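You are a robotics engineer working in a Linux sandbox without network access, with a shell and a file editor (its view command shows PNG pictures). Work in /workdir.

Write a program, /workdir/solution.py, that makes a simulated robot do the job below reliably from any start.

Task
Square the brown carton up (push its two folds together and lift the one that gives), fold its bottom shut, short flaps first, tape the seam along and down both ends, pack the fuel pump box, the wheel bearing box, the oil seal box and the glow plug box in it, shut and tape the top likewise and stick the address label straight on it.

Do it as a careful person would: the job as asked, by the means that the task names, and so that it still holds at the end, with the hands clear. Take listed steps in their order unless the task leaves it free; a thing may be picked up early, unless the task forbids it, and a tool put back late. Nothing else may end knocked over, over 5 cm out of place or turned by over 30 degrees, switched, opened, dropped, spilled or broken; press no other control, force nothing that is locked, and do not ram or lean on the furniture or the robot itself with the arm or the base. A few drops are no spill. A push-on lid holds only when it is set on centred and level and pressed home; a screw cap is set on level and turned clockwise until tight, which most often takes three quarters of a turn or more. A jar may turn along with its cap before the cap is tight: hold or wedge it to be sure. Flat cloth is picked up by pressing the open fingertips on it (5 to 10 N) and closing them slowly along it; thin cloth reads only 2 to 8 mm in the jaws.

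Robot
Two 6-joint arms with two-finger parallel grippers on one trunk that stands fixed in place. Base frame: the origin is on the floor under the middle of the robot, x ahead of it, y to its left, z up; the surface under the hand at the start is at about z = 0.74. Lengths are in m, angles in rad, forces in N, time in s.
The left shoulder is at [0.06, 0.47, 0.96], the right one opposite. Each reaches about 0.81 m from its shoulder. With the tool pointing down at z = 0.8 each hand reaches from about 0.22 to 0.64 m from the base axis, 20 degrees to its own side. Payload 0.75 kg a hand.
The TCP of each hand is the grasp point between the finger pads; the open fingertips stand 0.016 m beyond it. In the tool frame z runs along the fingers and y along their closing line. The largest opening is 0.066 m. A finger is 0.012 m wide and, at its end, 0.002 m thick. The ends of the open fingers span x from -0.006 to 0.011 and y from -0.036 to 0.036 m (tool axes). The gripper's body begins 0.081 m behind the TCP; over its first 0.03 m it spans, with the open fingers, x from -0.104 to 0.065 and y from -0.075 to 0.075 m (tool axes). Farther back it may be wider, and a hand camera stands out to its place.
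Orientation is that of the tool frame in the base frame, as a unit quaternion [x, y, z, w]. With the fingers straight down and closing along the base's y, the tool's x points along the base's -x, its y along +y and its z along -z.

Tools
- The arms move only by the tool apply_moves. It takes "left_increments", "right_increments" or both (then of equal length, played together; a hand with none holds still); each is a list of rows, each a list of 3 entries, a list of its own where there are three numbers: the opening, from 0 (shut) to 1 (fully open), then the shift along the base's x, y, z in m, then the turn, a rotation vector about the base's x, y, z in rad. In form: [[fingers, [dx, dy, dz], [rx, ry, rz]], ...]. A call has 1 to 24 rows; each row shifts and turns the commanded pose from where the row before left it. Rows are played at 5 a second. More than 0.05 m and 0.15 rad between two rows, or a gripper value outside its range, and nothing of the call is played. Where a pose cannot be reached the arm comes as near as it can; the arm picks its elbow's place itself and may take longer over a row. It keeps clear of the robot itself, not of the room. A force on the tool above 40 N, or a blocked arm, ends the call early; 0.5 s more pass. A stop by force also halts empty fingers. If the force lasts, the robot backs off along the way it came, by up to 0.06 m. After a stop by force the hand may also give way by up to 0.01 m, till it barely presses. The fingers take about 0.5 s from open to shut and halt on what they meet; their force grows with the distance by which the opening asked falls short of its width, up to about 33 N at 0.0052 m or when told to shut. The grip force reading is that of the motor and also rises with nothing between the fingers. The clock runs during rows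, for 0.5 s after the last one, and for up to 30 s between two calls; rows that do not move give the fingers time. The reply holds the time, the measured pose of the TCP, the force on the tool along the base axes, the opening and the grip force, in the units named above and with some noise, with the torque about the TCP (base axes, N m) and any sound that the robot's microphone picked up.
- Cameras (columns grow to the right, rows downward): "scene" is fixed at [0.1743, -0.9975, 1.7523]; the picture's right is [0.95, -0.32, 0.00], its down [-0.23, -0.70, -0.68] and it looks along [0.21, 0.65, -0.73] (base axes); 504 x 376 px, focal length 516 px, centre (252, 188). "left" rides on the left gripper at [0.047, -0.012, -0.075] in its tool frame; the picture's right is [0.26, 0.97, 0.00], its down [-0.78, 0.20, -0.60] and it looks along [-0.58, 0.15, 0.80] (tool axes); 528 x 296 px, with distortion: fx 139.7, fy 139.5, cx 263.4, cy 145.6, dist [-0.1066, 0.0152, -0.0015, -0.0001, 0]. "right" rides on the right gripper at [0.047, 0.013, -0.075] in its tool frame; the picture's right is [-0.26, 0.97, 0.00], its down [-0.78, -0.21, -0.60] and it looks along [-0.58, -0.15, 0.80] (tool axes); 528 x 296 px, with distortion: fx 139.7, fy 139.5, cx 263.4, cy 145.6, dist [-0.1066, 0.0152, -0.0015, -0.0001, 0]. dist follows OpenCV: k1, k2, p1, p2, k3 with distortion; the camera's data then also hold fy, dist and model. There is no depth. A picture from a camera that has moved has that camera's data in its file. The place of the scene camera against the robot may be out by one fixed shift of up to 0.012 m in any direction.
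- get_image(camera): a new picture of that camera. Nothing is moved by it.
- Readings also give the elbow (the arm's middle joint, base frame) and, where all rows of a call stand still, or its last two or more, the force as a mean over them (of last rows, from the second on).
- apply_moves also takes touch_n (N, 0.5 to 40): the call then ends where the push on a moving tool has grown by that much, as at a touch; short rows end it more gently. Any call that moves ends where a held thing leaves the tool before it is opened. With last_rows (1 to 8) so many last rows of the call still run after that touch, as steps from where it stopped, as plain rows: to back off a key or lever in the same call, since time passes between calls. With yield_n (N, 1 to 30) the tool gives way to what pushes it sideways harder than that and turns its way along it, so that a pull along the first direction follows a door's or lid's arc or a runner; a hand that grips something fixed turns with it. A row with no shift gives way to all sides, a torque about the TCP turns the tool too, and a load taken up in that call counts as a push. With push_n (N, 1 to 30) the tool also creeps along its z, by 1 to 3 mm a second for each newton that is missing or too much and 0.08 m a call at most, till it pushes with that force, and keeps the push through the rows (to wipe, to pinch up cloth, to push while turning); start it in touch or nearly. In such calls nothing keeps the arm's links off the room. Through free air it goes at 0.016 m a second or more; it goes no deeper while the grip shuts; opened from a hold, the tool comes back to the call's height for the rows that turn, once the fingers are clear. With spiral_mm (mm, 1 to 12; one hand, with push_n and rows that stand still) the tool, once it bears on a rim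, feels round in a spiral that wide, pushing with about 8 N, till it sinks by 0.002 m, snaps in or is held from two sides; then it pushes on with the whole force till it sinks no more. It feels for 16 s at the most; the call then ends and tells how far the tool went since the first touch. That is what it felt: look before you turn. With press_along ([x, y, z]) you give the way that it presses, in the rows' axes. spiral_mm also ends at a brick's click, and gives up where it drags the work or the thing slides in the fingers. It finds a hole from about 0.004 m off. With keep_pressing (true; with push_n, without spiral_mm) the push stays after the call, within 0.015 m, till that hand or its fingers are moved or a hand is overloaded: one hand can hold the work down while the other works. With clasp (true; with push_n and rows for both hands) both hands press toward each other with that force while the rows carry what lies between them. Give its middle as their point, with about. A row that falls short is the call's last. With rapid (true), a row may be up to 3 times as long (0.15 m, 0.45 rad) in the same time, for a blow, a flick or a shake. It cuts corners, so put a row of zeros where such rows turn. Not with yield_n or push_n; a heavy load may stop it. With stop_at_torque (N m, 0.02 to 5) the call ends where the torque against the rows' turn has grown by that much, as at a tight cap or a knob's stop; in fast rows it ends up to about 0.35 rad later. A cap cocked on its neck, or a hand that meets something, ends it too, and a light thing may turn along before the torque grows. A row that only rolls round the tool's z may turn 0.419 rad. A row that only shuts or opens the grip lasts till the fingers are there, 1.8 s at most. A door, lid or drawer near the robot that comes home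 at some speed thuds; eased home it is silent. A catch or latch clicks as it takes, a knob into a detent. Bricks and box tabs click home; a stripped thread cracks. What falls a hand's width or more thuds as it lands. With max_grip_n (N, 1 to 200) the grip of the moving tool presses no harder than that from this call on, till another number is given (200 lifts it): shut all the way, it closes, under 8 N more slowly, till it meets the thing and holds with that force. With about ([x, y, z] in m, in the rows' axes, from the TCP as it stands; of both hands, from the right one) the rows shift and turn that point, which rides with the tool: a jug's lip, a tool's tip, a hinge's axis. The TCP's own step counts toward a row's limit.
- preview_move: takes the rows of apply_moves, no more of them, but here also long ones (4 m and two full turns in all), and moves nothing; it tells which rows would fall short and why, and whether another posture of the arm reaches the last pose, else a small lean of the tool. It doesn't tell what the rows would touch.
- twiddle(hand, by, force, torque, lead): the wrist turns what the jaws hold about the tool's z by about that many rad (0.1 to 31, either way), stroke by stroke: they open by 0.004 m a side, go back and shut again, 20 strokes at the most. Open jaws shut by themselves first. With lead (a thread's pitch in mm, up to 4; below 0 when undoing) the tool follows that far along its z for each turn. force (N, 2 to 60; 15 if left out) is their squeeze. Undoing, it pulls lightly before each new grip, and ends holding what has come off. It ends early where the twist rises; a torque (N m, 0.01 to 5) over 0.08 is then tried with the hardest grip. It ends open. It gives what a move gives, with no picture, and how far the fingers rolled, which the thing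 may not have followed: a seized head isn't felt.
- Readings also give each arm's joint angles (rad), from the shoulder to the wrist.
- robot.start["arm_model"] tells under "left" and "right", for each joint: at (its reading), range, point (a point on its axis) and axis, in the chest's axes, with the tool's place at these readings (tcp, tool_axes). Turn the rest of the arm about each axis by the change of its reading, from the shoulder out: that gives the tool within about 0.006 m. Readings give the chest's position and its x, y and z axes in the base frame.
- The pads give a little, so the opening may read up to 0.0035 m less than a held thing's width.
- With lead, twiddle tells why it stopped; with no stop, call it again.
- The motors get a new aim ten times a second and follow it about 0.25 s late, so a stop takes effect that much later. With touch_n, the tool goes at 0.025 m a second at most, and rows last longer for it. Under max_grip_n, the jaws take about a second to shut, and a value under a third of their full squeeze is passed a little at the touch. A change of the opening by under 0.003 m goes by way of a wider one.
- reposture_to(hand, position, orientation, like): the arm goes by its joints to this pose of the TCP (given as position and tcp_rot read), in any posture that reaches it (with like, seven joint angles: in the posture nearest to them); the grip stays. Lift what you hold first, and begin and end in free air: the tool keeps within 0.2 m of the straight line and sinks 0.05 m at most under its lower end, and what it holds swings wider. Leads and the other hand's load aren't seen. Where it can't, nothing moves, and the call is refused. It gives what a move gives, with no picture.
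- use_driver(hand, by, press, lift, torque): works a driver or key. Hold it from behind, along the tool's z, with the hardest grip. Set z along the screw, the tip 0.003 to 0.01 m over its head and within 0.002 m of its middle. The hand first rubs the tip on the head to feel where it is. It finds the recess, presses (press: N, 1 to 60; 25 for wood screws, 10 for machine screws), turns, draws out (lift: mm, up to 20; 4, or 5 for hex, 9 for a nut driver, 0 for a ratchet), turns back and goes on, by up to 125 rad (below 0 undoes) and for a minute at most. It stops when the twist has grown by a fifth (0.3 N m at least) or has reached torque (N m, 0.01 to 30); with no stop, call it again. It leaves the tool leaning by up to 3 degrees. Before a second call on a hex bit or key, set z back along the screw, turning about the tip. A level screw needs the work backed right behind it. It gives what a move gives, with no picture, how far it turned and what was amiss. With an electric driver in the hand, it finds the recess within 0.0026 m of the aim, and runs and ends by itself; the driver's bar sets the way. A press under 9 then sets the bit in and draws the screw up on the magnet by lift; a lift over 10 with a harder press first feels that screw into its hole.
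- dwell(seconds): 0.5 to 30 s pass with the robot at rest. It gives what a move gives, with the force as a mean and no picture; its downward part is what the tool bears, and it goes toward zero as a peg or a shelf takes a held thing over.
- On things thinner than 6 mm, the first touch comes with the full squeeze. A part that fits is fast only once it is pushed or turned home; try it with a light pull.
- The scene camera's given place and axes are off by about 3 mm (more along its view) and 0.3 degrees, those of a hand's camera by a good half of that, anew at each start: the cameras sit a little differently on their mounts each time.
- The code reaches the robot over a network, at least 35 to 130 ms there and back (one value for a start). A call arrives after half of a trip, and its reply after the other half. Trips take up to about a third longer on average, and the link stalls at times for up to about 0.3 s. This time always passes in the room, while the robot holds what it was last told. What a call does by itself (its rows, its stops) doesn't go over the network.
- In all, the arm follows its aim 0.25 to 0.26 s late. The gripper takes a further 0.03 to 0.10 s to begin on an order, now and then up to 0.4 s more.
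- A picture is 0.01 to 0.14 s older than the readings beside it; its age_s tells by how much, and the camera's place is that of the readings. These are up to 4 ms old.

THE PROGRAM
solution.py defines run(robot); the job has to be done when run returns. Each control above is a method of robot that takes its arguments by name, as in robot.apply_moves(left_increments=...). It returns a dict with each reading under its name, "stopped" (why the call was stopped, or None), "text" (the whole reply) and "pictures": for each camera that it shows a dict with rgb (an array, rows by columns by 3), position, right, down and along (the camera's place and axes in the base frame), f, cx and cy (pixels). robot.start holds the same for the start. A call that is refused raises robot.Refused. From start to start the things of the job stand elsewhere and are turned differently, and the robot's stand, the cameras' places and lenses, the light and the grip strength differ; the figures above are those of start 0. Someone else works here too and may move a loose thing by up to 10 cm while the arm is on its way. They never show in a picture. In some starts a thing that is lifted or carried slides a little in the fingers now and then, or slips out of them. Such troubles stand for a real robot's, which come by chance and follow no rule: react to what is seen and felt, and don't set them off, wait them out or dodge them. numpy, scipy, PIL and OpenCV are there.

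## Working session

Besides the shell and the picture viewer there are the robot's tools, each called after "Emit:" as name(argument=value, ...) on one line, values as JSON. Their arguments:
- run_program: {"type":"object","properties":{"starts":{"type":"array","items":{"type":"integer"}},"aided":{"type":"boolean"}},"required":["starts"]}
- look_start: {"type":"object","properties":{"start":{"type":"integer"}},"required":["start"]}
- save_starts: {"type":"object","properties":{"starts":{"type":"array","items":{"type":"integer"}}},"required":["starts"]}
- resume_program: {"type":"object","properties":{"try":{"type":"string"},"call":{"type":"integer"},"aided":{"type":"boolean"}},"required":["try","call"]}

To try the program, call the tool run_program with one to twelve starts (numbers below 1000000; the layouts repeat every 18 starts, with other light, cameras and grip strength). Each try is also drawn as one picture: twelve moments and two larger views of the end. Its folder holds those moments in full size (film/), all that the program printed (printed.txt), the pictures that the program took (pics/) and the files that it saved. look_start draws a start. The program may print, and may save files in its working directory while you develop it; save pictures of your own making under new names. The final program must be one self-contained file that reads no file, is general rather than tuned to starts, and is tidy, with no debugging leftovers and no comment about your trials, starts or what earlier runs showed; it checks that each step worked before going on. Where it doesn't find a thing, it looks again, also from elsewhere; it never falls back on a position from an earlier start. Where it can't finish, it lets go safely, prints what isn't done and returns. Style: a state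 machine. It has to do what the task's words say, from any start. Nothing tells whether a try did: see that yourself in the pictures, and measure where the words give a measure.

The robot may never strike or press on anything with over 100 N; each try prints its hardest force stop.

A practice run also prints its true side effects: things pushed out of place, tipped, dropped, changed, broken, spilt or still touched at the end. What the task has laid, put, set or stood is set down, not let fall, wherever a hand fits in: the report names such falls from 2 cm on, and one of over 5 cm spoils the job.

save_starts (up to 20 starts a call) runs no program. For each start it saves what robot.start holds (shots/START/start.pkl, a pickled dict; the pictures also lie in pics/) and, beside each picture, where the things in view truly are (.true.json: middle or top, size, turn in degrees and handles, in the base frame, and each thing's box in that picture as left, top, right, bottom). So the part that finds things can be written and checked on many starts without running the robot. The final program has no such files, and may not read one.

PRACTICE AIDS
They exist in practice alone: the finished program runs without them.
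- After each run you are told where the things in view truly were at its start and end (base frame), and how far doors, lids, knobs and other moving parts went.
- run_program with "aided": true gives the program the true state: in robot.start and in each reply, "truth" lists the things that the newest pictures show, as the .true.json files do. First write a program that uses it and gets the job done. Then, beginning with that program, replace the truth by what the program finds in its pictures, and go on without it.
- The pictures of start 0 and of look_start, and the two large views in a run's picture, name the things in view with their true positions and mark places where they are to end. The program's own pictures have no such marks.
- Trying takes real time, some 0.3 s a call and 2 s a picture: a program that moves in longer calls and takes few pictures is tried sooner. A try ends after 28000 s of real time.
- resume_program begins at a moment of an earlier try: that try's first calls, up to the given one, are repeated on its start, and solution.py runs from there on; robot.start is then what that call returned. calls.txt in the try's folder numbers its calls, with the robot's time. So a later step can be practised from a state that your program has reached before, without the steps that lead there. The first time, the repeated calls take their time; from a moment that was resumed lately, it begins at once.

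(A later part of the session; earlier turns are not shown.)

```bash
cd /workdir; cat src/63_tape.py src/64_turn.py
```

```text
    # -------- taping

    def take_gun(self):
        gun, arm = self.gun, self.right

        def plan():
            point = apply(gun.frame(), HeldGun.GRIP)
            grips = [pose(point, leaning(gun.x[2] + turn, slant, 180))
                     for turn in (0, 5, -5, 10, -10) for slant in (42, 36, 30, 24)]
            return max(grips, key=lambda grip: min(arm.posture_for([raised(grip, 0.12), grip], 1)[1], 1.1))

        arm.grip = 0.75
        for _ in range(3):
            arm.travel(raised(plan(), 0.1), plan(), wrist=1)
            if self.find_again(gun, "right", "scene") < 0.01:
                break
        self.gun_place = plan()
        arm.move(raised(self.gun_place, 0.035))
        arm.settle()
        arm.move(self.gun_place, speed=0.05)
        arm.settle()
        arm.fingers(0.0)
        if not 0.017 < arm.width < 0.026:
            raise Trouble("the right hand missed the tape gun's handle")
        self.in_hand.add(gun)
        self.held_gun = HeldGun(arm, deg(np.arccos(-self.gun_place[2, 2])))
        arm.loads["gun"] = (-Z * 4.1, apply(self.held_gun.hold(), (0.02, 0, 0.029)))
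        arm.shift(Z * 0.12, speed=0.06)
        self.follow_gun(vec(0.004, 0.001, 0.004, 3, 12, 3))
        return "tape"

    def follow_gun(self, spread):
        gun, arm = self.held_gun, self.right
        if not 0.017 < arm.width < 0.026:
            raise Trouble("the tape gun has slipped out of the hand")
        gun.believe(spread)
        fit([gun], self.look("right", "left", "scene"), [gun], (16, 8), self.standing())
        spots = [gun.HANDLE - X * 0.04, gun.HANDLE, gun.ROLLER - X * 0.015, *circle(gun.ROLL, 0.028, 5)[:, 0]]
        arm.take(apply(gun.frame(), spots), 0.032)

    def roller_at(self, along, height, lean):
        """The right hand's frame for the roller's axis over the seam; lean: that of the handle toward NEAR."""
        course, across, _ = axes(self.carton.frame()).T
        nose = -Z * np.cos(rad(lean)) - course * np.sin(rad(lean))
        axis = place(self.carton.frame()) + course * along + Z * (TOP + height)
        gun = pose(axis, np.column_stack([nose, np.cross(across, nose), across])) @ pose(-Gun.ROLLER)
        return gun @ inv(self.held_gun.hold())

    def brace(self):
        """The left hand presses the carton down from beside the seam."""
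        left, (course, across, _) = self.left, axes(self.carton.frame()).T
        above = shifted(self.on_rim(88)[0], Z * 0.012 - across * 0.062 - course * 0.03)
        if "press" in left.loads:
            left.let_up(Z * 0.015)
        else:
            left.grip = 0.0
            left.travel(raised(above, 0.03), raised(above, -0.03))
        left.move(above)
        left.touch(-Z, 0.035, "the carton")
        left.press(-Z * 14)

    def tape(self):
        """One strip: up the FAR wall, along the seam and down the NEAR wall."""
        carton, left, right, roller = self.carton, self.left, self.right, self.roller_at
        course, across, _ = axes(carton.frame()).T
        wall, down, holding = LENGTH / 2 + CARD + ROLLER, -0.06, "press" in left.loads

        def along():
            return apply(inv(carton.frame()) @ self.held_gun.frame(), Gun.ROLLER)[0]

        def twist():
            return abs(right.torque @ across - free)

        def bear(direction):
            """Leans on a wall till the twist in the wrist shows that the roller presses hard enough."""
            for _ in range(9):
                if twist() > 0.83:
                    return
                right.shift(direction * 0.004)
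            raise Trouble("the roller does not bear on the carton's wall")

        if not holding:
            self.brace()
        right.travel(roller(-wall - 0.04, -0.04, -8), roller(-wall, ROLLER, -8), roller(0, ROLLER, 15),
                     roller(wall, ROLLER, 56), roller(wall, down, 56), roller(wall + 0.02, 0.06, 36))
        self.follow_gun(vec(0.002, 0.001, 0.002, 2, 4, 3))
        right.move(roller(-wall - 0.02, down, -8))
        right.settle()
        free, point = right.torque @ across, apply(self.held_gun.hold(), Gun.ROLLER)
        right.move(roller(-wall, down, -8), speed=0.04)
        right.press(course * 5.5, point)
        bear(course)
        gunlog(self,'on wall')
        right.shift(Z * (-down - 0.012), speed=0.04)
        over = along() + 2 * ROLLER
        for _ in range(30):
            right.shift(Z * 0.002 if twist() > 0.72 else course * 0.005)
            if along() > over:
                break
        right.press(-Z * 11, aim=roller(along() + 0.005, ROLLER, -8))
        gunlog(self,'on top')
        right.move(roller(-0.04, ROLLER, 8), roller(0.015, ROLLER, 18), speed=0.05)
        gunlog(self,'half')
        if holding:
            self.brace()
        right.move(roller(wall - ROLLER - 0.008, ROLLER, 24), speed=0.05)
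        gunlog(self,'end')
        right.press(-Z * 7)
        right.move(roller(wall, ROLLER, 34), roller(wall + 0.012, 0.004, 56), speed=0.06)
        gunlog(self,'past')
        right.press(-course * 5.5, aim=roller(wall, -0.01, 56))
        bear(-course)
        gunlog(self,'near wall')
        right.shift(Z * (down + 0.01), speed=0.04)
        gunlog(self,'down')
        right.move(shifted(turned(right.aim, spin(across * rad(-22)), apply(right.aim, point)), course * -0.006))
        gunlog(self,'cut')
        right.let_up(course * 0.03)
        right.move(roller(wall + 0.02, 0.06, 36), speed=0.06)
        left.let_up(Z * 0.03 - across * 0.03)
        self.park(left)
        return "put_gun_back"

    def put_gun_back(self):
        arm, grip = self.right, self.gun_place
        arm.travel(raised(grip, 0.1), grip)
        arm.move(raised(grip, 0.008), speed=0.05)
        arm.loads.pop("gun")
        arm.move(grip, speed=0.03)
        arm.settle(Z)
        arm.release(0.75)
        arm.shift(Z * 0.1)
        self.in_hand.remove(self.gun)
        self.find_again(self.gun, "right", "scene")
        return "check_tape"

    def check_tape(self):
        """Looks at both ends and the seam: tape is more colourful than the card beside it."""
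        carton, arm, shots = self.carton, self.right, []
        arm.grip = 1.0
        for wall, inward, toward in ((FAR, -0.075, 180), (NEAR, -0.045, 180)):
            toward += azimuth(carton.walls()[2][wall])
            arm.travel(*arm.choose([[pose(carton.near(wall, inward + back, 0.05), leaning(toward, tilt))]
                                    for back, tilt in product((0, 0.015), (0, -10))]))
            shots += self.look("right")
        carton.flaps[UPPER] = 90
        self.follow(shots + self.look("scene"), shift=0.01, turn=3, corner=1.5)
        end, frame = LENGTH / 2 + CARD, carton.frame()
        run = np.arange(-end - 0.048, end + 0.048, 0.005)
        below = np.maximum(np.abs(run) - end, 0)
        outward = np.where(below[:, None] > 0, np.outer(np.sign(run), frame[:3, 0]), Z)
        taped = np.zeros(len(run), bool)
        for shot in shots:
            lines = apply(frame, [np.column_stack([run.clip(-end, end), run * 0 + y, TOP - below])
                                  for y in (-0.012, 0.012, -0.04, 0.04)])
            colour, seen = shot.look_at(shot.hsv[..., 1].copy(), lines)
            seen &= ((place(shot.frame()) - lines) * outward).sum(2) > 0.02
            card = np.where(seen[2:], colour[2:], 1).min(0)
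            taped |= (seen[:2] & (colour[:2] > card + 0.12)).any(0)
        log('   tape', ''.join('#' if t else '.' for t in taped))
        parts = [taped[run < -end], taped[below == 0], taped[run > end]]
        if min(part.mean() for part in parts) < 0.8:
            return "take_gun"
        return "take_label" if self.upright else "turn_over"

    # -------- turning over

    def turn_over(self):
        """Clasps the carton between the fingertips of both hands and rolls it over onto its bottom."""
        carton, left, right = self.carton, self.left, self.right
        start, pivot = carton.frame(), Z * -0.03
        across, height = start[:3, 1], TOP
        goal = pose(self.workplace() + Z * (BENCH + height), yawed(COURSE))
        first, last = start @ pose(pivot), goal @ pose(-pivot)
        shares = np.r_[0, np.linspace(0, 1, 13), 1]
        lifts = np.r_[0, np.full(13, 0.105), -0.003]
        shift, swing = difference(first, last)
        spots = [pose(place(first) + shift * share + Z * lift, spin(swing * share) @ axes(first))
                 for share, lift in zip(shares, lifts)]

        def rolling(sense, camera):
            tools = [spin(Y * sense * rad(180 * share - 25)) @ spin(X * rad(20 - 40 * share)) @ pointing(-Y, X * camera)
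                     for share in shares]
            return [spot @ tip_at(Y * (WIDTH / 2 + CARD), tool) for spot, tool in zip(spots, tools)]

        def pivoting(turn, tilt, roll):
            tool = leaning(azimuth(across) + turn, tilt, roll)
            return [tip_at(apply(spot, Y * -(WIDTH / 2 + CARD)), tool) for spot in spots]

        ways = {right: right.choose([rolling(*how) for how in product((1, -1), (1, -1))]),
                left: left.choose([pivoting(*how) for how in product((15, 30, 45), (55, 70, 85), (0, 90, -90))])}
        inward = {left: across, right: -across}
        left.grip, right.grip = 0.0, 1.0
        for arm, way in ways.items():
            arm.travel(shifted(way[0], inward[arm] * -0.03), *way)
            arm.move(shifted(way[0], inward[arm] * -0.01))
            arm.settle()
        self.rig.move({arm: way[:1] for arm, way in ways.items()})
        self.rig.send({arm: arm.pressing(inward[arm] * 10) for arm in ways})
        show('clasped',left,right); truth('clasped')
        off = difference(left.aim, left.frame)[0] - difference(right.aim, right.frame)[0]
        off -= across * (off @ across)
        sense = np.sign(difference(*ways[right][1:3])[1] @ across)
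        ways[left] = [shifted(frame, spin(across * sense * np.pi * share) @ off) for frame, share in zip(ways[left], shares)]
        for part, speed in ((slice(1, 2), 0.07), (slice(2, 8), 0.12), (slice(8, -1), 0.12), (slice(-1, None), 0.05)):
            self.rig.move({arm: way[part] for arm, way in ways.items()}, speed)
            for arm in ways:
                arm.settle(Z, 0.003)
            show('moved',left,right); truth('moved')
        self.rig.send({arm: arm.pressing(np.zeros(3)) for arm in ways})
        self.rig.move({arm: [shifted(arm.aim, inward[arm] * -0.035 + Z * 0.01)] for arm in ways})
        carton.x[6:] = 180 - carton.x[6], *carton.flaps[LOWER, [LEFT, FAR, RIGHT, NEAR]], 90, 90, 90, 90
        carton.put(goal)
        self.upright = True
        for arm in ways:
            arm.let_up(inward[arm] * -0.01 + Z * 0.06)
        self.follow(self.look("right", "left", "scene"), shift=0.012, turn=4, corner=1.5, flaps=3)
        return "spread"

    def spread(self):
        """Bends both long flaps outward at once, so that a hand fits in between them."""
        carton, left, right = self.carton, self.left, self.right
        course, across, _ = axes(carton.frame()).T

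        def arc(wall, slant, side):
            out, frames = carton.walls()[2][wall], []
            for angle in np.linspace(carton.flaps[UPPER, wall], -36, 5):
                tool = facing(pointing(course * np.tan(rad(slant)) - Z, across), course * side)
                frames.append(tip_at(carton.flap_point(wall, FLAP, -0.02 * out @ across, angle) - Z * 0.022, tool))
            return [raised(frames[0], 0.05), *frames]

        ways = {left: left.choose([arc(LEFT, slant, 1) for slant in (-30, -40, -50)]),
                right: right.choose([arc(RIGHT, slant, side) for slant in (25, 35) for side in (1, -1)])}
        for arm, way in ways.items():
            arm.grip = 0.45
            arm.travel(*way)
        self.follow(self.look("right", "left", "scene"), shift=0.004, turn=2, corner=1, flaps=2)
        for arm, way in ways.items():
            arm.move(raised(way[1], 0.03))
            arm.settle()
            arm.move(way[1], speed=0.05)
        show('astride',left,right); truth('astride','left','right')
        ways = {arm: [shifted(frame, across * 0.012 * SIDES[arm.side]) for frame in way] for arm, way in ways.items()}
        self.rig.move({arm: way[1:] for arm, way in ways.items()}, speed=0.04)
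        self.rig.send({arm: arm.pressing(across * 7 * SIDES[arm.side]) for arm in ways})
        self.rig.robot.dwell(seconds=CREASING)
        show('bent',left,right); truth('bent','left','right','scene')
        self.rig.send({arm: arm.pressing(np.zeros(3)) for arm in ways})
        self.rig.move({arm: [shifted(way[3], across * -0.012 * SIDES[arm.side])] for arm, way in ways.items()}, speed=0.05)
        for arm in ways:
            arm.let_up(Z * 0.06)
        carton.flaps[UPPER, [LEFT, RIGHT]] = -18
        self.follow(self.look("right", "left", "scene"), shift=0.01, turn=5, corner=1, flaps=vec(6, 1, 6, 1))
        return "pack"
```

```bash
cd /workdir; cat src/65_pack.py src/66_label.py dev/harness.py
```

```text
    # -------- packing

    def berth(self, box):
        """The right hand's frame for a box in the carton: two stacks, one at either end."""
        carton, order = self.carton, self.boxes.index(box)
        side = 1 if order < 2 else -1
        course = carton.frame()[:3, 0] * side
        floor = BENCH + 2 * CARD + sum(other.size[2] for other in self.boxes[order // 2 * 2:order])
        middle = place(carton.frame()) * FLAT + course * (0.046 if order == 1 else 0.05)
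        return tip_at(middle + Z * (floor + box.size[2] - BITE), leaning(azimuth(course), PACKING, 180))

    def next_hop(self, box, aside=False):
        """The arm, its grip on a box and the spot on the bench to take it to; no spot if it can go right in.

        aside: the box is only to make room, by going to the right of the carton."""
        right, room = self.right, self.room(box)
        self.in_hand.add(box)
        ease = {arm: arm.ease() for arm in self.rig.arms}
        self.in_hand.remove(box)
        packing = box.grips([PACKING], [180])
        merit, grip = max(((ease[right](box.frame() @ grip), grip) for grip in packing), key=first)
        if merit > 0.4 and not aside:
            return right, grip, None
        picks = [(ease[arm](box.frame() @ grip) - 5 * norm(place(grip)[:2]), arm, grip)
                 for arm in ease for grip in box.grips((0, 15, 30, 40), (0, 180), (0, 0.016, -0.016))]
        picks = sorted((pick for pick in picks if pick[0] > 0.1), key=first, reverse=True)
        points = patch(0.4, 1.0, (0.46, -0.26), 32)
        points = points[(points[:, 0] > self.edge + 0.055) & (points[:, 1] < (-0.3 if aside else 1))]
        spots = [pose((x, y, BENCH), yawed(turn)) for x, y in sorted(points, key=lambda point: norm(point - box.x[:2]))
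                 for turn in range(0, box.symmetry, 30)]
        rim = level(border(*box.size[:2]), 0.015)
        spots = [spot for spot in spots if room(apply(spot, rim)).min() > 0.015]
        for onward in [packing] + [box.grips((20, 30, 40), [0])] * (not aside):
            best = (0.1, None)
            for spot in spots:
                limit = max(ease[right](spot @ grip) for grip in onward) - 0.4
                for merit, arm, grip in picks:
                    if min(merit, limit) > best[0]:
                        best = max(best, (min(merit, limit, ease[arm](spot @ grip)), (arm, grip, spot)), key=first)
                if best[0] > 0.5:
                    break
            if best[1]:
                return best[1]

    def pick(self, arm, box, grip):
        """Lifts a box off the bench. Tells whether it was still where it had been seen."""
        arm.travel(raised(box.frame() @ grip, 0.07), box.frame() @ grip, wrist=1)
        if not self.still_there(box, arm.side):
            return False
        arm.move(raised(box.frame() @ grip, 0.028))
        arm.settle()
        if not self.still_there(box, arm.side):
            return False
        hold = box.frame() @ grip
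        arm.move(raised(hold, 0.02))
        arm.move(hold, speed=0.05)
        arm.settle()
        arm.fingers(0.0)
        self.in_hand.add(box)
        arm.take(apply(box.frame(), level(patch(*box.size[:2], count=3), box.size[2] / 2)), box.size[2] * 0.6)
        arm.shift(Z * 0.04, speed=0.06)
        self.check_hold(arm, box)
        return True

    def check_hold(self, arm, box):
        if not -0.005 < arm.width - box.size[1] < 0.003:
            raise Trouble(f"the {box.name} is not in the {arm.side} hand")

    def set_down(self, arm, box, grip, goal):
        arm.move(raised(goal, 0.008), speed=0.06)
        arm.settle(Z, 0.002)
        self.check_hold(arm, box)
        arm.feel(-Z, 0.016, force=3)
        show('down',arm)
        box.put(arm.frame @ inv(grip))
        arm.release(min((box.size[1] + 0.014) / OPENING, 1.0))
        self.in_hand.remove(box)

    def pack(self):
        """Takes the next box a step on: into the carton, or to where the right hand can take it from."""
        right = self.right
        box = next((box for box in self.boxes if box not in self.packed), None)
        if box is None:
            return "fold_short"
        for arm in self.rig.arms:
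            arm.grip = 1.0
            self.park(arm)
        hops = ((other, self.next_hop(other, other is not box)) for other in self.boxes
                if other is box or other not in self.packed and other.x[1] > -0.3)
        box, hop = next((hop for hop in hops if hop[1]), (box, None))
        if not hop:
            raise Trouble(f"no way to bring the {box.name} to the carton")
        arm, grip, spot = hop
        log('   hop',box.name,arm.side,'tilt%.0f'%deg(np.arccos(-grip[2,2])),spot is not None and mm(place(spot)))
        if not self.pick(arm, box, grip):
            return "pack"
        if spot is not None:
            arm.travel(raised(spot @ grip, 0.04), spot @ grip)
            self.set_down(arm, box, grip, spot @ grip)
            arm.shift(Z * 0.07)
            self.find_again(box, arm.side)
            return "pack"
        right.travel(raised(self.berth(box), 0.19), self.berth(box))
        self.follow(self.look("right", "left", "scene"), corner=1, flaps=2)
        right.move(raised(self.berth(box), 0.1))
        right.settle()
        self.set_down(right, box, grip, self.berth(box))
        right.shift(Z * 0.03, speed=0.05)
        right.move(raised(self.berth(box), 0.16))
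        shots = self.look("right")
        self.follow(shots + self.look("scene"), corner=1, flaps=2)
        if not locate(box, shots, [self.carton], box.x, 0.03):
            raise Trouble(f"the {box.name} is not seen in the carton")
        log('   packed',box.name,terr(box),box.quality,mm(apply(inv(self.carton.frame()),place(box.frame()))))
        self.packed.append(box)
        return "pack"

    # -------- labelling

    def take_label(self):
        """Pinches the label's free edge and peels it off the feeder."""
        feeder, arm, depth = self.feeder, self.left, HeldLabel.PINCH

        def pinch(inward, height=0.0):
            edge = apply(feeder.frame(), (0, inward - feeder.LABEL[1] / 2, feeder.HEIGHT + height))
            return tip_at(edge, leaning(feeder.x[2] + 90, 60, 90))

        self.park(self.right)
        arm.grip = 0.45
        arm.travel(pinch(-0.03, 0.05), pinch(-0.02), pinch(depth), pinch(depth, 0.1))
        if not self.still_there(feeder, "left", "scene"):
            return "take_label"
        arm.move(pinch(-0.02))
        arm.settle()
        arm.move(pinch(depth), speed=0.04)
        arm.settle()
        arm.fingers(0.0)
        arm.move(pinch(depth, 0.03), pinch(depth - 0.01, 0.11), speed=0.04)
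        arm.take(apply(HeldLabel(arm).frame(), level(patch(0.06, 0.11, count=3), 0)), 0.025)
        labellog(self,'peeled')
        return "lay_label"

    def on_label(self, along, height):
        """A point given from where the label's middle is to lie."""
        return apply(self.carton.frame(), self.address + vec(along, 0, TOP + height))

    def over_label(self, along, height):
        return tip_at(self.on_label(along, height), leaning(azimuth(self.carton.frame()[:3, 0]), 20, 180))

    def lay_label(self):
        """Lets the label's free end down on the carton first and lays it from there."""
        carton, left, right, label = self.carton, self.left, self.right, HeldLabel(self.left)

        def laying():
            tool, end = leaning(azimuth(-carton.frame()[:3, 0]), 62, 90), Feeder.LABEL[1] / 2 - label.PINCH
            way = (-0.022, 0.095), (-0.022, 0.078), (-0.016, 0.055), (-0.008, 0.04), (-0.003, 0.025), (0, 0.008)
            return [tip_at(self.on_label(end + along, height), tool) @ inv(label.slip()) for along, height in way]

        for along in np.arange(0, 0.04, 0.005):
            self.address = vec(along, -0.026, 0)
            if left.posture_for(laying())[1] > 1.14:
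                break
        left.travel(*laying())
        right.grip = 0.75
        right.travel(self.over_label(-0.09, 0.11), self.over_label(-0.05, 0))
        shots = self.look("right", "scene")
        self.follow(shots, shift=0.005, turn=2, corner=0.5)
        label.believe(vec(0.004, 0.004, 5, 3))
        label.quality = fit([label], shots, [label], (20, 8), [carton]).quality()
        log('   held label',label.x,label.quality,label.likeness(shots,[])); [sketch(x,[label],f'label{i}.png') for i,x in enumerate(shots)]
        if label.quality < 0.33 or label.likeness(shots, []) < 0.4:
            raise Trouble("the label is not in the left hand")
        left.move(laying()[1], speed=0.04)
        left.settle()
        left.move(*laying()[2:], speed=0.04)
        labellog(self,'laid')
        return "press_label"

    def press_label(self):
        """The right hand pats the label down toward the left one, pins it while that lets go, and pats the rest."""
        left, right, course = self.left, self.right, self.carton.frame()[:3, 0]

        def pat(spots):
            right.move(*[self.over_label(along, height) for along in spots
                         for height in (0.009, -0.011, -0.011, 0.009, 0.009)], speed=0.07)

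        right.move(self.over_label(-0.05, 0.015))
        right.settle()
        pat(np.arange(-0.05, 0.005, 0.0125))
        right.press(-Z * 12, aim=self.over_label(0, 0))
        left.grip, left.cargo = 0.25, left.cargo[:0]
        left.shift(Z * 0.005)
        left.fingers(0.25)
        left.move(shifted(left.aim, course * 0.03), shifted(left.aim, course * 0.06 + Z * 0.03), speed=0.04)
        labellog(self,'free')
        self.park(left)
        right.let_up(Z * 0.012)
        pat(np.arange(0.0125, 0.055, 0.0125))
        right.grip = 0.2
        pat(np.arange(0.05, -0.055, -0.0125))
        right.grip = 1.0
        right.shift(Z * 0.1)
        labellog(self,'done')
        return "check_label"

    def check_label(self):
        carton, label, shots = self.carton, Label("address label"), self.look("right", "scene")
        self.follow(shots, corner=0.5)
        label.floor = place(carton.frame())[2] + TOP
        found = locate(label, shots, [], place(carton.frame()), 0.12)
        log('   label',label.quality,terr(label),mm(apply(inv(carton.frame()),place(label.frame()))),wrap(label.x[2] - azimuth(carton.frame()[:3, 0]), 90))
        if not found or abs(wrap(label.x[2] - azimuth(carton.frame()[:3, 0]), 90)) > 6:
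            raise Trouble("the label does not lie straight on the carton")
        self.park(self.right)
        return "done"
# ======== DEV HARNESS ========
import pickle, os, builtins, time, traceback, json, sys
_LOG=open('log.txt','w')
def log(*a): builtins.print(*a,file=_LOG,flush=True)
def fm(v,d=0): return '('+','.join(f'{x:.{d}f}' for x in v)+')'
def mm(v): return fm(np.asarray(v)*1000)
class Spy:
    def __init__(s,robot,n=0):
        s.r=robot; s.n=n; s.start=robot.start; s.Refused=robot.Refused; s.last=robot.start; s.truth={}; s.rig=None; s.calls=[]; s.verbose=False; s.deep=0; s.tc=None; s.seen={}
        s.note(robot.start)
    def note(s,r):
        s.fresh={t['name']:t for t in r.get('truth',[]) or []}; s.truth.update(s.fresh)
    def __getattr__(s,name):
        if name not in('apply_moves','get_image','reposture_to','dwell','preview_move'): raise AttributeError(name)
        f=getattr(s.r,name)
        def call(**k):
            try: r=f(**k)
            except s.Refused as e: log('   REFUSED',name,str(e)[:200]); raise
            s.n+=1
            if name=='get_image':
                s.note(r); c=k['camera']
                pickle.dump((c,r['pictures'][c],r.get('truth'),{a:v for a,v in s.last.items() if a not in('pictures','truth')}),open(f'p{s.n:04d}.pkl','wb'))
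            else:
                s.last=r
                for l in r['text'].split('\n'):
                    if not re.match(r"(time_s|left_|right_|chest |(left|right) joints allow|heard: (rip, )*rip$)",l): log(f'      NOTE #{s.n}',l[:220])
                if s.rig:
                    for a in s.rig.arms:
                        if name=='reposture_to' and k['hand']==a.side or a.side+'_increments' in k:
                            s.calls.append((s.n,name,a.side,a.command,a.trend.copy(),a.trim.copy(),a.aim_q-a.offsets.x,dict(a.loads),np.delete(r[a.side+'_joint angles'],2),r[a.side+'_contact_force'],r[a.side+'_torque'],r['time_s']))
            return r
        return call
def show(tag,*arms):
    for a in arms:
        sh,sw=difference(a.aim,a.frame); log(f'{tag} #{SPY.n} {a.side[0]} {mm(place(a.frame))} e{mm(sh)} r{fm(deg(sw))} F{fm(a.force)} w{a.width*1000:.1f} lee{leeway(a.q):.2f}')
class _P(pickle.Pickler):
    def persistent_id(s,o):
        if isinstance(o,Spy): return 'SPY'
        if isinstance(o,type) and globals().get(o.__name__) is o: return o.__name__
class _U(pickle.Unpickler):
    def persistent_load(s,n): return globals()[n]
WALLS=('front','right','back','left')
def terr(t):
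    n={'tape gun':'red tape gun'}.get(t.name,t.name); d=SPY.truth.get(n)
    if isinstance(t,FlatCarton):
        if 'brown carton back wall' not in SPY.truth or 'brown carton left wall' not in SPY.truth: return '?'
        a,b=[np.array(SPY.truth[f'brown carton {n} wall']['centre']) for n in('left','back')]; u=unit((b-a)*FLAT); x=vec(*(a+u*0.11)[:2],azimuth(u))
    elif d is None: return '?'
    else: x=vec(*d['centre'][:2],d['yaw'])
    return '(%.0f,%.0f,%.0f)'%(*(t.x-x)[:2]*1000,wrap((t.x-x)[2],t.symmetry))
def true_carton(things,guess=None):
    """true carton in its own numbering: UPPER = bottom flaps"""
    from scipy.optimize import least_squares
    c=Carton(np.eye(4),SPY.__dict__.get('th',2.0)); c.hanging=False; c.x[7:]=SPY.__dict__.get('fl',0); parts=[]
    for n,t in things.items():
        w=n.split()
        if n=='brown carton' and 'centre' in t: parts.append((0,None,t))
        elif n.startswith('brown carton') and 'now' in t:
            k=WALLS.index(w[2])
            if w[3]=='wall': parts.append((k,None,t)); c.x[6]=180-t['now'] if k==2 else t['now']
            else: e=int(w[3]=='top'); parts.append((k,e,t)); c.flaps[e,k]=t['now']
    SPY.th,SPY.fl=c.x[6],c.x[7:].copy()
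    if len(parts)<3: return None
    def res(x):
        c.put(pose(x[:3],spin(x[3:]))); m=c.walls()[0]
        return np.concatenate([(m[k] if e is None else c.flap_point(k,FLAP/2,end=e))-t['centre'] for k,e,t in parts])
    best=min((least_squares(res,np.r_[parts[0][2]['centre'],r]) for r in (vec(1.2,-1.2,-1.2),vec(0,0,2.5),vec(1.5,2.6,0))),key=lambda r:r.cost); res(best.x); c.n=len(parts)
    return c
def cstr(c):
    f=c.frame(); return f"o{mm(place(f))} az{azimuth(f[:3,0]):.0f} w{fm(f[:3,2],2)} th{c.x[6]:.0f} U{fm(c.flaps[0])} L{fm(c.flaps[1])}"
def truth(tag='',*cams):
    d={}
    for c in cams or ('scene',): SPY.get_image(camera=c); d.update(SPY.fresh)
    c=true_carton(d); log(f'   TRUTH {tag} #{SPY.n}',c and cstr(c)); return c
def mark(job,state):
    with open(f'job_{SPY.n}.pkl','wb') as f: _P(f).dump((job,state,SPY.truth))
    log(f"=== {state} at call {SPY.n} t={SPY.last['time_s']:.0f} cpu={time.process_time()-T0:.0f}")
    pickle.dump(SPY.calls,open('calls.pkl','wb'))
def begin(robot):
    global SPY,T0
    T0=time.process_time(); SPY=Spy(robot)
    if os.path.exists('/workdir/dev/resume.txt'):
        t,n=open('/workdir/dev/resume.txt').read().split(); SPY.n=int(n)
        job,state,SPY.truth=_U(open(f'/workdir/runs/{t}/job_{n}.pkl','rb')).load()
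    else:
        pickle.dump(robot.start,open('start.pkl','wb')); job,state=Job(SPY),'survey'
    SPY.rig=job.rig; job.rig.read(robot.start)
    for k,v in Job(SPY).__dict__.items(): job.__dict__.setdefault(k,v)
    return job,state
def report(job):
    log('  ',' '.join(f"{t.name[:4]} {getattr(t,'quality',0):.2f}{terr(t)}" for t in job.things)); log('  ',*[fm(deg(a.offsets.x),1) for a in job.rig.arms])

def cerr(job):
    """tracker against truth"""
    c=job.carton; t=true_carton(SPY.seen)
    if t is None: return 'no truth'
    if getattr(job,'upright',False):
        t.put(t.frame()@pose(axes=spin(X*np.pi))); t.x[6]=180-t.x[6]; t.x[7:]=t.flaps[::-1][:,[2,1,0,3]].ravel().copy()
    if t.frame()[:3,0]@c.frame()[:3,0]<0: t.put(t.frame()@pose(axes=spin(Z*np.pi))); t.x[7:]=t.flaps[:,[2,3,0,1]].ravel().copy()
    sh,sw=difference(t.frame(),c.frame()); SPY.tc=t
    return f"{cstr(t)} | q{getattr(c,'quality',0):.2f} e{mm(sh)} r{fm(deg(sw))} th{c.x[6]-t.x[6]:+.0f} U{fm(c.flaps[0]-t.flaps[0])}"
def instrument():
    look,follow,again=Job.look,Job.follow,Job.find_again
    def look2(s,*cams):
        out=[]
        for c in cams: out+=look(s,c); SPY.seen.update(SPY.fresh)
        SPY.shots=out; return out
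    def follow2(s,*a,**k):
        c=s.carton; prior=(c.frame(),c.x[6:].copy()); r=follow(s,*a,**k); log(f'  follow #{SPY.n}',cerr(s))
        t=getattr(SPY,'tc',None); SPY.seen={}
        with open(f'f{SPY.n:04d}.pkl','wb') as f: _P(f).dump((prior,a,k,t and (t.frame(),t.x[6:].copy()),[(x.rgb,) for x in []],[(a.offsets.x,) for a in s.rig.arms],{n:m.x for n,m in s.rig.mounts.items()}))
        return r
    def again2(s,t,*a,**k):
        d=again(s,t,*a,**k); SPY.seen={}; log(f'  again #{SPY.n} {t.name} moved {d*1000:.0f} q{t.quality:.2f} at{mm(t.x[:2])}{t.x[2]:.0f} err{terr(t)}'); return d
    Job.look,Job.follow,Job.find_again=look2,follow2,again2
    def wrapm(name):
        f=getattr(Arm,name)
        def g(s,*a,**k):
            top=not getattr(SPY,'deep',0); SPY.deep=getattr(SPY,'deep',0)+1
            try: r=f(s,*a,**k)
            finally: SPY.deep-=1
            if top and SPY.verbose: show(f'    {name}:{sys._getframe(1).f_lineno-Job.__init__.__code__.co_firstlineno}',s)
            return r
        setattr(Arm,name,g)
    for n in ('move','shift','fingers','settle','feel','touch','press','travel','let_up','release'): wrapm(n)
def steps(robot,stop=(),verbose=(),skip=None):
    job,state=begin(robot); instrument(); state=skip or state
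    try:
        n=0
        while hasattr(job,state) and state not in stop and (n:=n+1)<45:
            SPY.verbose=state in verbose; nx=getattr(job,state)()
            if state=='survey': SPY.seen={}; report(job); log('   edge',job.edge)
            state=nx; mark(job,state)
    except Trouble as e:
        log('TROUBLE',state,e); show('',*job.rig.arms); truth('trouble','scene','left','right')
    if job.rig.sounds: log('sounds',set(job.rig.sounds))
    return job

def gunerr(job):
    t=SPY.seen.get('red tape gun'); g=job.held_gun; f=g.frame()
    if not t: return 'gun not seen'
    c=np.array(t['centre']); h=np.array(t['handles'][0]); ec=c-apply(f,(0,0,0.029)); eh=h-apply(f,Gun.HANDLE-X*0.007)
    r=apply(f,Gun.ROLLER)+ec+(ec-eh)*1.5; tc=true_carton(SPY.seen) if len(SPY.seen)>3 else None
    cf=(tc or job.carton).frame() if not getattr(job,'upright',False) else job.carton.frame(); l=apply(inv(cf),r)-Z*0.0523
    return f"x{mm(g.x[:3])}{fm(g.x[3:])} truth-est centre{mm(axes(job.carton.frame()).T@ec)} handle{mm(axes(job.carton.frame()).T@eh)} tilt{t.get('tilt')} roller in carton{mm(l)} "+(f'o{mm(place(tc.frame()))}' if tc else '')
def gunlog(job,tag):
    job.look('left','scene'); log('   GUN',tag,f'#{SPY.n}',gunerr(job).split('roller in')[-1],'T%.2f'%(job.right.torque@job.carton.frame()[:3,1]),'w%.1f'%(job.right.width*1000),job.rig.sounds.count('rip'),set(job.rig.sounds)); SPY.seen={}
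_fg=Job.follow_gun
def _fg2(s,*a,**k):
    r=_fg(s,*a,**k); log(f'  follow_gun #{SPY.n}',gunerr(s)); SPY.seen={}
    for i,x in enumerate(SPY.shots): sketch(x,[s.held_gun],f'gun{SPY.n}_{i}.png',s.standing())
    return r
Job.follow_gun=_fg2
def sketch(shot,things,name,others=(),sc=2):
    ev=Evidence(things,[shot],[],5,others); im=cv2.resize(shot.rgb[...,::-1],None,fx=sc,fy=sc,interpolation=cv2.INTER_CUBIC)
    for u,s in zip(ev.pixels,ev.support() if len(ev.edge) else []): cv2.circle(im,tuple(np.round((u+0.5)*sc-0.5).astype(int)),1,(0,255,0) if s>0.5 else (255,0,255),-1)
    cv2.imwrite(name,im)
def labellog(job,tag):
    SPY.seen={}; job.look('right','scene'); t=SPY.seen.get('address label'); a=job.left
    log('   LABEL',tag,f'#{SPY.n}',t and f"in tool{mm(apply(inv(a.frame),t['centre']))} in carton{mm(apply(inv(job.carton.frame()),t['centre']))} yaw{t['yaw']} tilt{t.get('tilt')} size{mm(t['size'])}",'w%.1f'%(a.width*1000),'F'+fm(a.force)); SPY.seen={}
```

```bash
cd /workdir; cat src/40_things.py
```

```text
# ---------------------------------------------------------------- the things of the job

BENCH = 0.74
BOXES = {"fuel pump box": ("red", (0.085, 0.052, 0.04)),
         "wheel bearing box": ("blue", (0.056, 0.056, 0.024)),
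         "oil seal box": ("green", (0.052, 0.052, 0.032)),
         "glow plug box": ("yellow", (0.095, 0.028, 0.028))}
BITE = 0.015                                         # how far the fingertips reach down a box's sides


def block_faces(frame, size):
    sides = (axes(frame) * size).T
    corner = place(frame) - sides.sum(0) / 2
    return np.array([(corner + sides[i] * k, sides[i - 1], sides[i - 2]) for i in range(3) for k in (0, 1)])


def block_edges(frame, size):
    sides = (axes(frame) * size).T
    corner = place(frame) - sides.sum(0) / 2
    return np.array([corner + sides[i - 1] * j + sides[i - 2] * k + np.outer((0, 1), sides[i])
                     for i in range(3) for j in (0, 1) for k in (0, 1)])


def distance_to(blocks):
    """A function that gives for points how far they are from the nearest block."""
    views, halves = np.array([inv(b[0]) for b in blocks]), np.array([b[1] / 2 for b in blocks])

    def distance(points):
        over = np.abs(np.einsum("bij,nj->nbi", views[:, :3, :3], points) + views[:, :3, 3]) - halves
        return (norm(np.maximum(over, 0), axis=2) + np.minimum(over.max(2), 0)).min(1)

    return distance


def outline(corners):
    return np.stack([corners, np.roll(corners, -1, 0)], 1)


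def circle(centre, radius, count=14):
    return outline(np.array([centre + heading(360 * k / count) * radius for k in range(count)]))


def patch(width, depth, centre=(0, 0), count=4):
    """Points all over a rectangle."""
    share = (np.arange(count) + 0.5) / count - 0.5
    return np.array([(a * width, b * depth) for a in share for b in share]) + centre


def border(width, depth, centre=(0, 0), count=5):
    """Points along the sides of a rectangle."""
    share = np.linspace(-0.5, 0.5, count)
    return np.array([(a * width, b * depth) for a in share for b in share if 0.5 in (abs(a), abs(b))]) + centre


class Thing(Unknown):
    """Something that stands on a level surface: its numbers are x, y and its turn.

    parts: middle and size of the blocks that cover it.
    probes: colour, height, points and weight of the spots by which it is recognised."""
    symmetry, parts, probes = 360, (), ()

    def __init__(self, name):
        super().__init__(np.zeros(3))
        self.name, self.floor, self.found = name, BENCH, False

    def frame(self):
        return pose((*self.x[:2], self.floor), yawed(self.x[2]))

    def blocks(self):
        return [(self.frame() @ pose(centre), vec(*size)) for centre, size in self.parts]

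    def edges(self):
        return np.concatenate([block_edges(*block) for block in self.blocks()])

    def faces(self):
        return np.concatenate([block_faces(*block) for block in self.blocks()])

    def likeness(self, shots, others):
        """From 0 to 1, how well the colours suit its present place."""
        match = 0
        for colour, height, points, weight in self.probes:
            points = apply(self.frame(), level(points, height))[None]
            match += weight * top_view(shots, colour, points, screened(shots, points, others)).mean()
        return np.clip(match, 0, 1)


class Box(Thing):
    def __init__(self, name):
        super().__init__(name)
        colour, size = BOXES[name]
        self.size, self.parts = vec(*size), [((0, 0, size[2] / 2), size)]
        self.symmetry = 90 if size[0] == size[1] else 180
        self.probes = [(colour, size[2] * 0.7, patch(*size[:2]), 1.3),
                       (colour, size[2] * 0.7, border(size[0] + 0.024, size[1] + 0.024), -1.0)]

    def put(self, frame):
        self.x, self.floor = vec(*place(frame)[:2], azimuth(frame[:3, 0])), frame[2, 3]
        if self.floor < BENCH + CARD:
            self.floor = BENCH

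    def grips(self, tilts, rolls, offsets=(0,)):
        """Frames of a hand that holds it across, in its own axes."""
        return [tip_at(heading(turn) * offset + Z * (self.size[2] - BITE), leaning(turn, tilt, roll))
                for tilt, turn, roll, offset in product(tilts, range(0, 360, self.symmetry), rolls, offsets)]


class FlatCarton(Thing):
    """x runs from the fold of the upper short wall to the other fold, y toward the top flaps."""
    parts = [((0, 0, 0.0045), (0.367, 0.2516, 0.009))]
    probes = [("tan", 0.008, np.vstack([patch(0.33, 0.2), border(0.35, 0.23, count=8)]), 1.0),
              ("tan", 0.008, border(0.4, 0.28, count=8), -1.0)]

    def edges(self):
        top = outline(np.array([(-0.1835, -0.1258, 0.0065), (0.184, -0.1258, 0.014),
                                (0.184, 0.1258, 0.014), (-0.1835, 0.1258, 0.0065)]))
        slots = [[(x, k * 0.052, 0.01), (x, k * 0.123, 0.01)] for x in (-0.0375, -0.0313) for k in (1, -1)]
        return apply(self.frame(), np.concatenate([top, top * FLAT, slots]))

    def faces(self):
        return block_faces(self.frame() @ pose(Z * 0.003), vec(0.367, 0.25, 0.006))


class Feeder(Thing):
    """The label on its feeder. The origin lies under the label's middle; its free edge is at -y."""
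    LABEL = vec(0.076, 0.114)
    HEIGHT = 0.075
    parts = [((0, 0.03, 0.036), (0.119, 0.106, 0.072)), ((0, 0, HEIGHT), (*LABEL, 0.001))]
    probes = [("white", HEIGHT, patch(*LABEL), 1.0), ("white", HEIGHT, border(0.1, 0.14), -1.0),
              ("dark", 0.07, np.vstack([patch(0.01, 0.06, (x, 0)) for x in (-0.05, 0.05)]), 0.3)]

    def edges(self):
        label = np.array([(i, j, 0) for i, j in ((1, 1), (1, -1), (-1, -1), (-1, 1))]) * (*self.LABEL, 0) / 2
        casing = np.delete(block_edges(*self.blocks()[0]), 2, 0)
        return np.concatenate([casing, apply(self.frame(), outline(label + Z * self.HEIGHT))])


class Label(Thing):
    """The label where it lies flat."""
    symmetry, parts = 180, [((0, 0, 0), (*Feeder.LABEL, 0.001))]
    probes = [("white", 0.0, patch(*Feeder.LABEL), 1.3), ("white", 0.0, border(0.096, 0.134), -1.0)]
    CORNERS = level(np.array([(1, 1), (1, -1), (-1, -1), (-1, 1)]) * Feeder.LABEL / 2, 0)

    def edges(self):
        return apply(self.frame(), outline(self.CORNERS))


class HeldLabel(Label):
    """The label in the jaws. Its numbers: a shift across and along the fingers, a turn between them, its droop."""
    PINCH = 0.012                                    # how far the fingertips reach over its edge

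    def __init__(self, arm):
        super().__init__("address label")
        self.arm, self.x = arm, vec(0, 0, 0, 10)

    def slip(self):
        """The frame that the tool would have if the label lay as it was meant to, in the tool's axes."""
        return pose((self.x[0], 0, self.x[1] + FINGERTIP), spin(Y * rad(self.x[2]))) @ pose(Z * -FINGERTIP)

    def frame(self):
        return (self.arm.frame @ self.slip() @ pose(Z * FINGERTIP, spin(X * rad(90 + self.x[3])))
                @ pose(Y * (Feeder.LABEL[1] / 2 - self.PINCH)))


class Leaflet(Thing):
    """A sheet that leans back toward +y."""
    parts = [((0, 0.0126 * k, 0.022 + 0.044 * k), (0.42, 0.193 - 0.0252 * k, 0.044)) for k in range(6)]
    SHEET = np.array([(-0.21, -0.0965, 0), (0.21, -0.0965, 0), (0.21, 0.055, 0.262), (-0.21, 0.055, 0.262)])
    probes = [("white", 0.015, patch(0.41, 0, (0, -0.089), 6), 0.5),
              ("white", 0.13, patch(0.41, 0, (0, -0.021), 6), 0.5),
              ("brown", 0.0, patch(0.41, 0.02, (0, -0.115), 6), 0.5),
              ("white", 0.03, np.array([(-0.24, -0.08), (0.24, -0.08)]), -0.4)]

    def edges(self):
        return apply(self.frame(), outline(self.SHEET))

    def faces(self):
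        a, b, _, d = apply(self.frame(), self.SHEET)
        return np.array([(a, b - a, d - a)])


class Gun(Thing):
    """The tape gun on its side: x runs to its nose, and the roller stands out toward -y."""
    HANDLE, ROLL, ROLLER = vec(-0.0865, -0.017, 0.029), vec(0.0378, 0.009, 0.029), vec(0.142, -0.051, 0.029)
    parts = [(HANDLE, (0.129, 0.0215, 0.031)), (ROLL, (0.11, 0.11, 0.05)), ((0.125, -0.035, 0.029), (0.058, 0.056, 0.056))]
    probes = [("red", 0.04, patch(0.12, 0.014, HANDLE[:2]), 0.5), ("red", 0.054, patch(0.04, 0.04, ROLL[:2]), 0.4),
              ("orange", 0.053, circle(ROLL, 0.047)[:, 0, :2], 0.4), ("red", 0.04, border(0.15, 0.06, HANDLE[:2]), -0.4)]

    def edges(self):
        rings = [circle(self.ROLL + Z * 0.024, 0.055), circle(self.ROLL + Z * 0.024, 0.0377)]
        return np.concatenate([block_edges(*self.blocks()[0]), apply(self.frame(), np.concatenate(rings))])

    def faces(self):
        core = block_faces(self.frame() @ pose(self.ROLL), vec(0.085, 0.085, 0.046))
        return np.concatenate([block_faces(*self.blocks()[0]), core])


class HeldGun(Gun):
    """The tape gun in the jaws. Its numbers are a shift of the grip and a turn about it."""
    GRIP = vec(-0.048, -0.017, 0.029)

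    def __init__(self, arm, slant):
        super().__init__("tape gun")
        self.arm, self.x = arm, vec(0, 0, 0, 0, slant + 5, 0)

    def hold(self):
        """Its frame in the tool's axes."""
        return pose(axes=spin(X * np.pi)) @ pose(self.x[:3], spin(rad(self.x[3:]))) @ pose(-self.GRIP)

    def frame(self):
        return self.arm.frame @ self.hold()

    def edges(self):
        return np.concatenate([super().edges(), apply(self.frame(), circle(self.ROLL - Z * 0.024, 0.055))])


LEFT, NEAR, RIGHT, FAR = range(4)
UPPER, LOWER = 0, 1
LENGTH, WIDTH, CARD, FLAP = 0.22, 0.15, 0.0035, 0.076
HINGES = vec(0.0505, 0.047, 0.0505, 0.047)
TOP = HINGES[LEFT] + CARD / 2                        # from the carton's middle to the outside of its shut flaps


class Carton(Unknown):
    """The carton as four hinged walls with eight flaps.

    Its x runs along the LEFT wall toward the NEAR one, its z toward the UPPER flaps.
    Numbers: a shift and a turn of its frame, the angle between LEFT and FAR, the flaps' angles."""
    name, floor = "carton", None

    def __init__(self, base, corner):
        super().__init__(np.r_[np.zeros(6), corner, np.zeros(8)])
        self.base, self.hanging = base, True

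    def anchor(self):
        """What its shift and turn refer to: the rim of the flap by which it hangs, else its middle."""
        if not self.hanging:
            return np.eye(4)
        hinge = heading(self.x[6]) * WIDTH / 2 + Y * CARD / 2 + Z * HINGES[RIGHT]
        return pose(hinge, spin(X * rad(self.flaps[UPPER, RIGHT]))) @ pose(Z * FLAP)

    def frame(self):
        return self.base @ pose(self.x[:3], spin(rad(self.x[3:6]))) @ inv(self.anchor())

    def put(self, frame):
        self.base, self.x[:6] = frame @ self.anchor(), 0

    @property
    def flaps(self):
        return self.x[7:].reshape(2, 4)

    def walls(self):
        """For each wall its middle, its direction, its outward normal and its length."""
        frame, slant = self.frame(), heading(self.x[6])
        along = np.array([X, slant, -X, -slant]) @ axes(frame).T
        out = np.cross(along, frame[:3, 2])
        lengths = vec(LENGTH, WIDTH, LENGTH, WIDTH)
        middles = place(frame) + np.roll(along * lengths[:, None], 1, 0) / 2 + out * CARD / 2
        return middles, along, out, lengths

    def flap_point(self, wall, reach=FLAP, along=0.0, angle=None, end=UPPER):
        middles, directions, out, _ = self.walls()
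        up = self.frame()[:3, 2] * (1 - 2 * end)
        angle = rad(self.flaps[end, wall] if angle is None else angle)
        return (middles[wall] + directions[wall] * along + up * HINGES[wall]
                + (up * np.cos(angle) - out[wall] * np.sin(angle)) * reach)

    def near(self, wall, inward, height, along=0.0):
        """A point given from the middle of an UPPER flap's hinge."""
        _, directions, out, _ = self.walls()
        return self.flap_point(wall, 0) - out[wall] * inward + Z * height + directions[wall] * along

    def faces(self):
        middles, along, out, lengths = self.walls()
        up, angles = self.frame()[:3, 2], rad(self.flaps)[..., None]
        full, narrow = along * (lengths[:, None] + CARD), along * (lengths[:, None] - 0.004)
        faces = [np.stack([middles - full / 2 - np.outer(HINGES, up), full, np.outer(HINGES, up) * 2], 1)]
        for end, way in enumerate((up, -up)):
            reach = (way * np.cos(angles[end]) - out * np.sin(angles[end])) * FLAP
            faces.append(np.stack([middles - narrow / 2 + np.outer(HINGES, way), narrow, reach], 1))
        return np.concatenate(faces)

    def edges(self):
        """Four wall corners, then for each flap its hinge, its two sides and its rim."""
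        corner, a, b = self.faces().swapaxes(0, 1)
        sides = [(corner, corner + a), (corner, corner + b), (corner + a, corner + a + b), (corner + b, corner + a + b)]
        sides = np.array(sides).transpose(2, 0, 1, 3)
        return np.concatenate([sides[:4, 1], sides[4:].reshape(-1, 2, 3)])

    def blocks(self):
        corner, a, b = self.faces().swapaxes(0, 1)
        frames = [pose(c + (p + q) / 2, np.column_stack([unit(p), unit(q), unit(np.cross(p, q))]))
                  for c, p, q in zip(corner, a, b)]
        return [(frame, vec(norm(p), norm(q), 0.008)) for frame, p, q in zip(frames, a, b)]


def screened(shots, grid, things):
    """For each picture, the points of a grid that the carton hides."""
    faces = [thing.faces() for thing in things if isinstance(thing, Carton)]
    return np.array([hidden(place(shot.frame()), grid.reshape(-1, 3), faces[0]).reshape(grid.shape[:-1]) if faces
                     else np.zeros(grid.shape[:-1], bool) for shot in shots])


def top_view(shots, colour, grid, unseen):
    """How much of a colour the pictures show at each point of a grid."""
    values, seen = np.array([shot.look_at(shot.colour(colour), grid) for shot in shots], np.float32).swapaxes(0, 1)
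    seen *= ~unseen
    return ((values * seen).sum(0) + 0.05) / (seen.sum(0) + 0.2)


def bench_edge(shots):
    """The x of the bench's near edge."""
    x, y = np.meshgrid(np.arange(0.12, 0.4, 0.003), np.linspace(-0.5, 0.15, 60))
    grid = np.dstack([x, y, np.full_like(x, BENCH)])
    values, seen = np.array([shot.look_at(shot.colour("brown"), grid) for shot in shots], float).swapaxes(0, 1)
    return x[0, np.argmax(np.cumsum(((0.45 - values) * seen).sum((0, 1))))]


def sightings(thing, shots, others, centre, radius, cell=0.004):
    """For each turn of a thing, the place where its colours suit best, the best first."""
    steps = np.arange(-radius - 0.25, radius + 0.25, cell)
    x, y = np.meshgrid(centre[0] + steps[(centre[0] + steps > 0.05) & (centre[0] + steps < 1.0)], centre[1] + steps)
    unseen = screened(shots, np.dstack([x, y, np.full_like(x, thing.floor + thing.probes[0][1])]), others)
    views = [top_view(shots, colour, np.dstack([x, y, np.full_like(x, thing.floor + height)]), unseen)
             for colour, height, _, _ in thing.probes]
    allowed = (np.hypot(x - centre[0], y - centre[1]) < radius) & (x > 0.2) & (x < 0.92)
    for frame, size in (block for other in others if other.floor == thing.floor for block in other.blocks()):
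        local = apply(inv(frame), np.dstack([x, y, x]))
        allowed &= (np.abs(local[..., :2]) > size[:2] / 2 + min(thing.parts[0][1][:2]) * 0.4).any(2)
    found = []
    for turn in np.arange(0, thing.symmetry, 6.0):
        match = 0
        for view, (_, _, points, weight) in zip(views, thing.probes):
            cells = np.rint(points @ yawed(turn)[:2, :2].T / cell).astype(int)
            half = np.abs(cells).max()
            kernel = np.zeros((2 * half + 1,) * 2, np.float32)
            np.add.at(kernel, (cells[:, 1] + half, cells[:, 0] + half), weight / len(cells))
            match = match + cv2.filter2D(view, -1, kernel, borderType=cv2.BORDER_REPLICATE)
        best = np.argmax(np.where(allowed, match, -9))
        found.append((float(match.flat[best]), vec(x.flat[best], y.flat[best], turn)))
    return sorted(found, key=lambda sighting: -sighting[0])


def locate(thing, shots, others=(), centre=(0.5, -0.15), radius=0.62):
    """Finds a thing by its colours and lays it on its edges. Tells whether it was found."""
    before, small, starts, trials = thing.x.copy(), isinstance(thing, Box), [], []
    for match, x in sightings(thing, shots, others, centre, radius):
        apart = all(abs(wrap(x[2] - other[2], thing.symmetry)) > (20 if small else 100) for other, _ in starts)
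        if match > 0.25 and apart and len(starts) < 5:
            starts.append((x, 1.0))
    for x, doubt in starts + ([(before, 0.4)] if thing.found else []):
        thing.x = x.copy()
        thing.believe(vec(0.01, 0.01, 8 if small else 4) * doubt)
        quality = fit([thing], shots, [thing], (16, 8) if small else (10,), others).quality()
        trials.append((quality * thing.likeness(shots, others) ** 0.25, thing.x.copy()))
    thing.quality, x = max(trials, key=first, default=(0, before))
    thing.x = x if thing.quality > 0.33 else before
    return thing.quality > 0.33


def calibrate(rig, things, shots):
    """Finds the things, and with them the errors of the joints' readings and of the cameras' mounts."""
    carton, scene = things[0], [shot for shot in shots if not shot.side]
    hands = [shot for shot in shots if shot.side]
    carton.found = locate(carton, scene) or locate(carton, hands)
    if not carton.found:
        return
    carton.believe(vec(0.012, 0.012, 1))
    for arm in rig.arms:
        fit([carton], [shot for shot in hands if shot.side == arm.side], [carton, arm.offsets], (26, 12))
    plays, offsets = [shot.play for shot in hands], [arm.offsets for arm in rig.arms]
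    fit([carton], hands, [carton, *offsets], (14,))
    fit([carton], scene, [rig.mounts["scene"]], (14,))
    for thing in things[1:]:
        thing.found = locate(thing, shots, [other for other in things if other.found and other is not thing])
    known = [thing for thing in things if thing.found]
    for thing in known:
        thing.believe(vec(0.02, 0.02, 5))
    fit(known, shots, [*known, *offsets], (8,))
    for _ in range(3):
        evidence = fit(known, shots, [*known, *offsets, *plays, *rig.mounts.values()], ())
    return evidence
```

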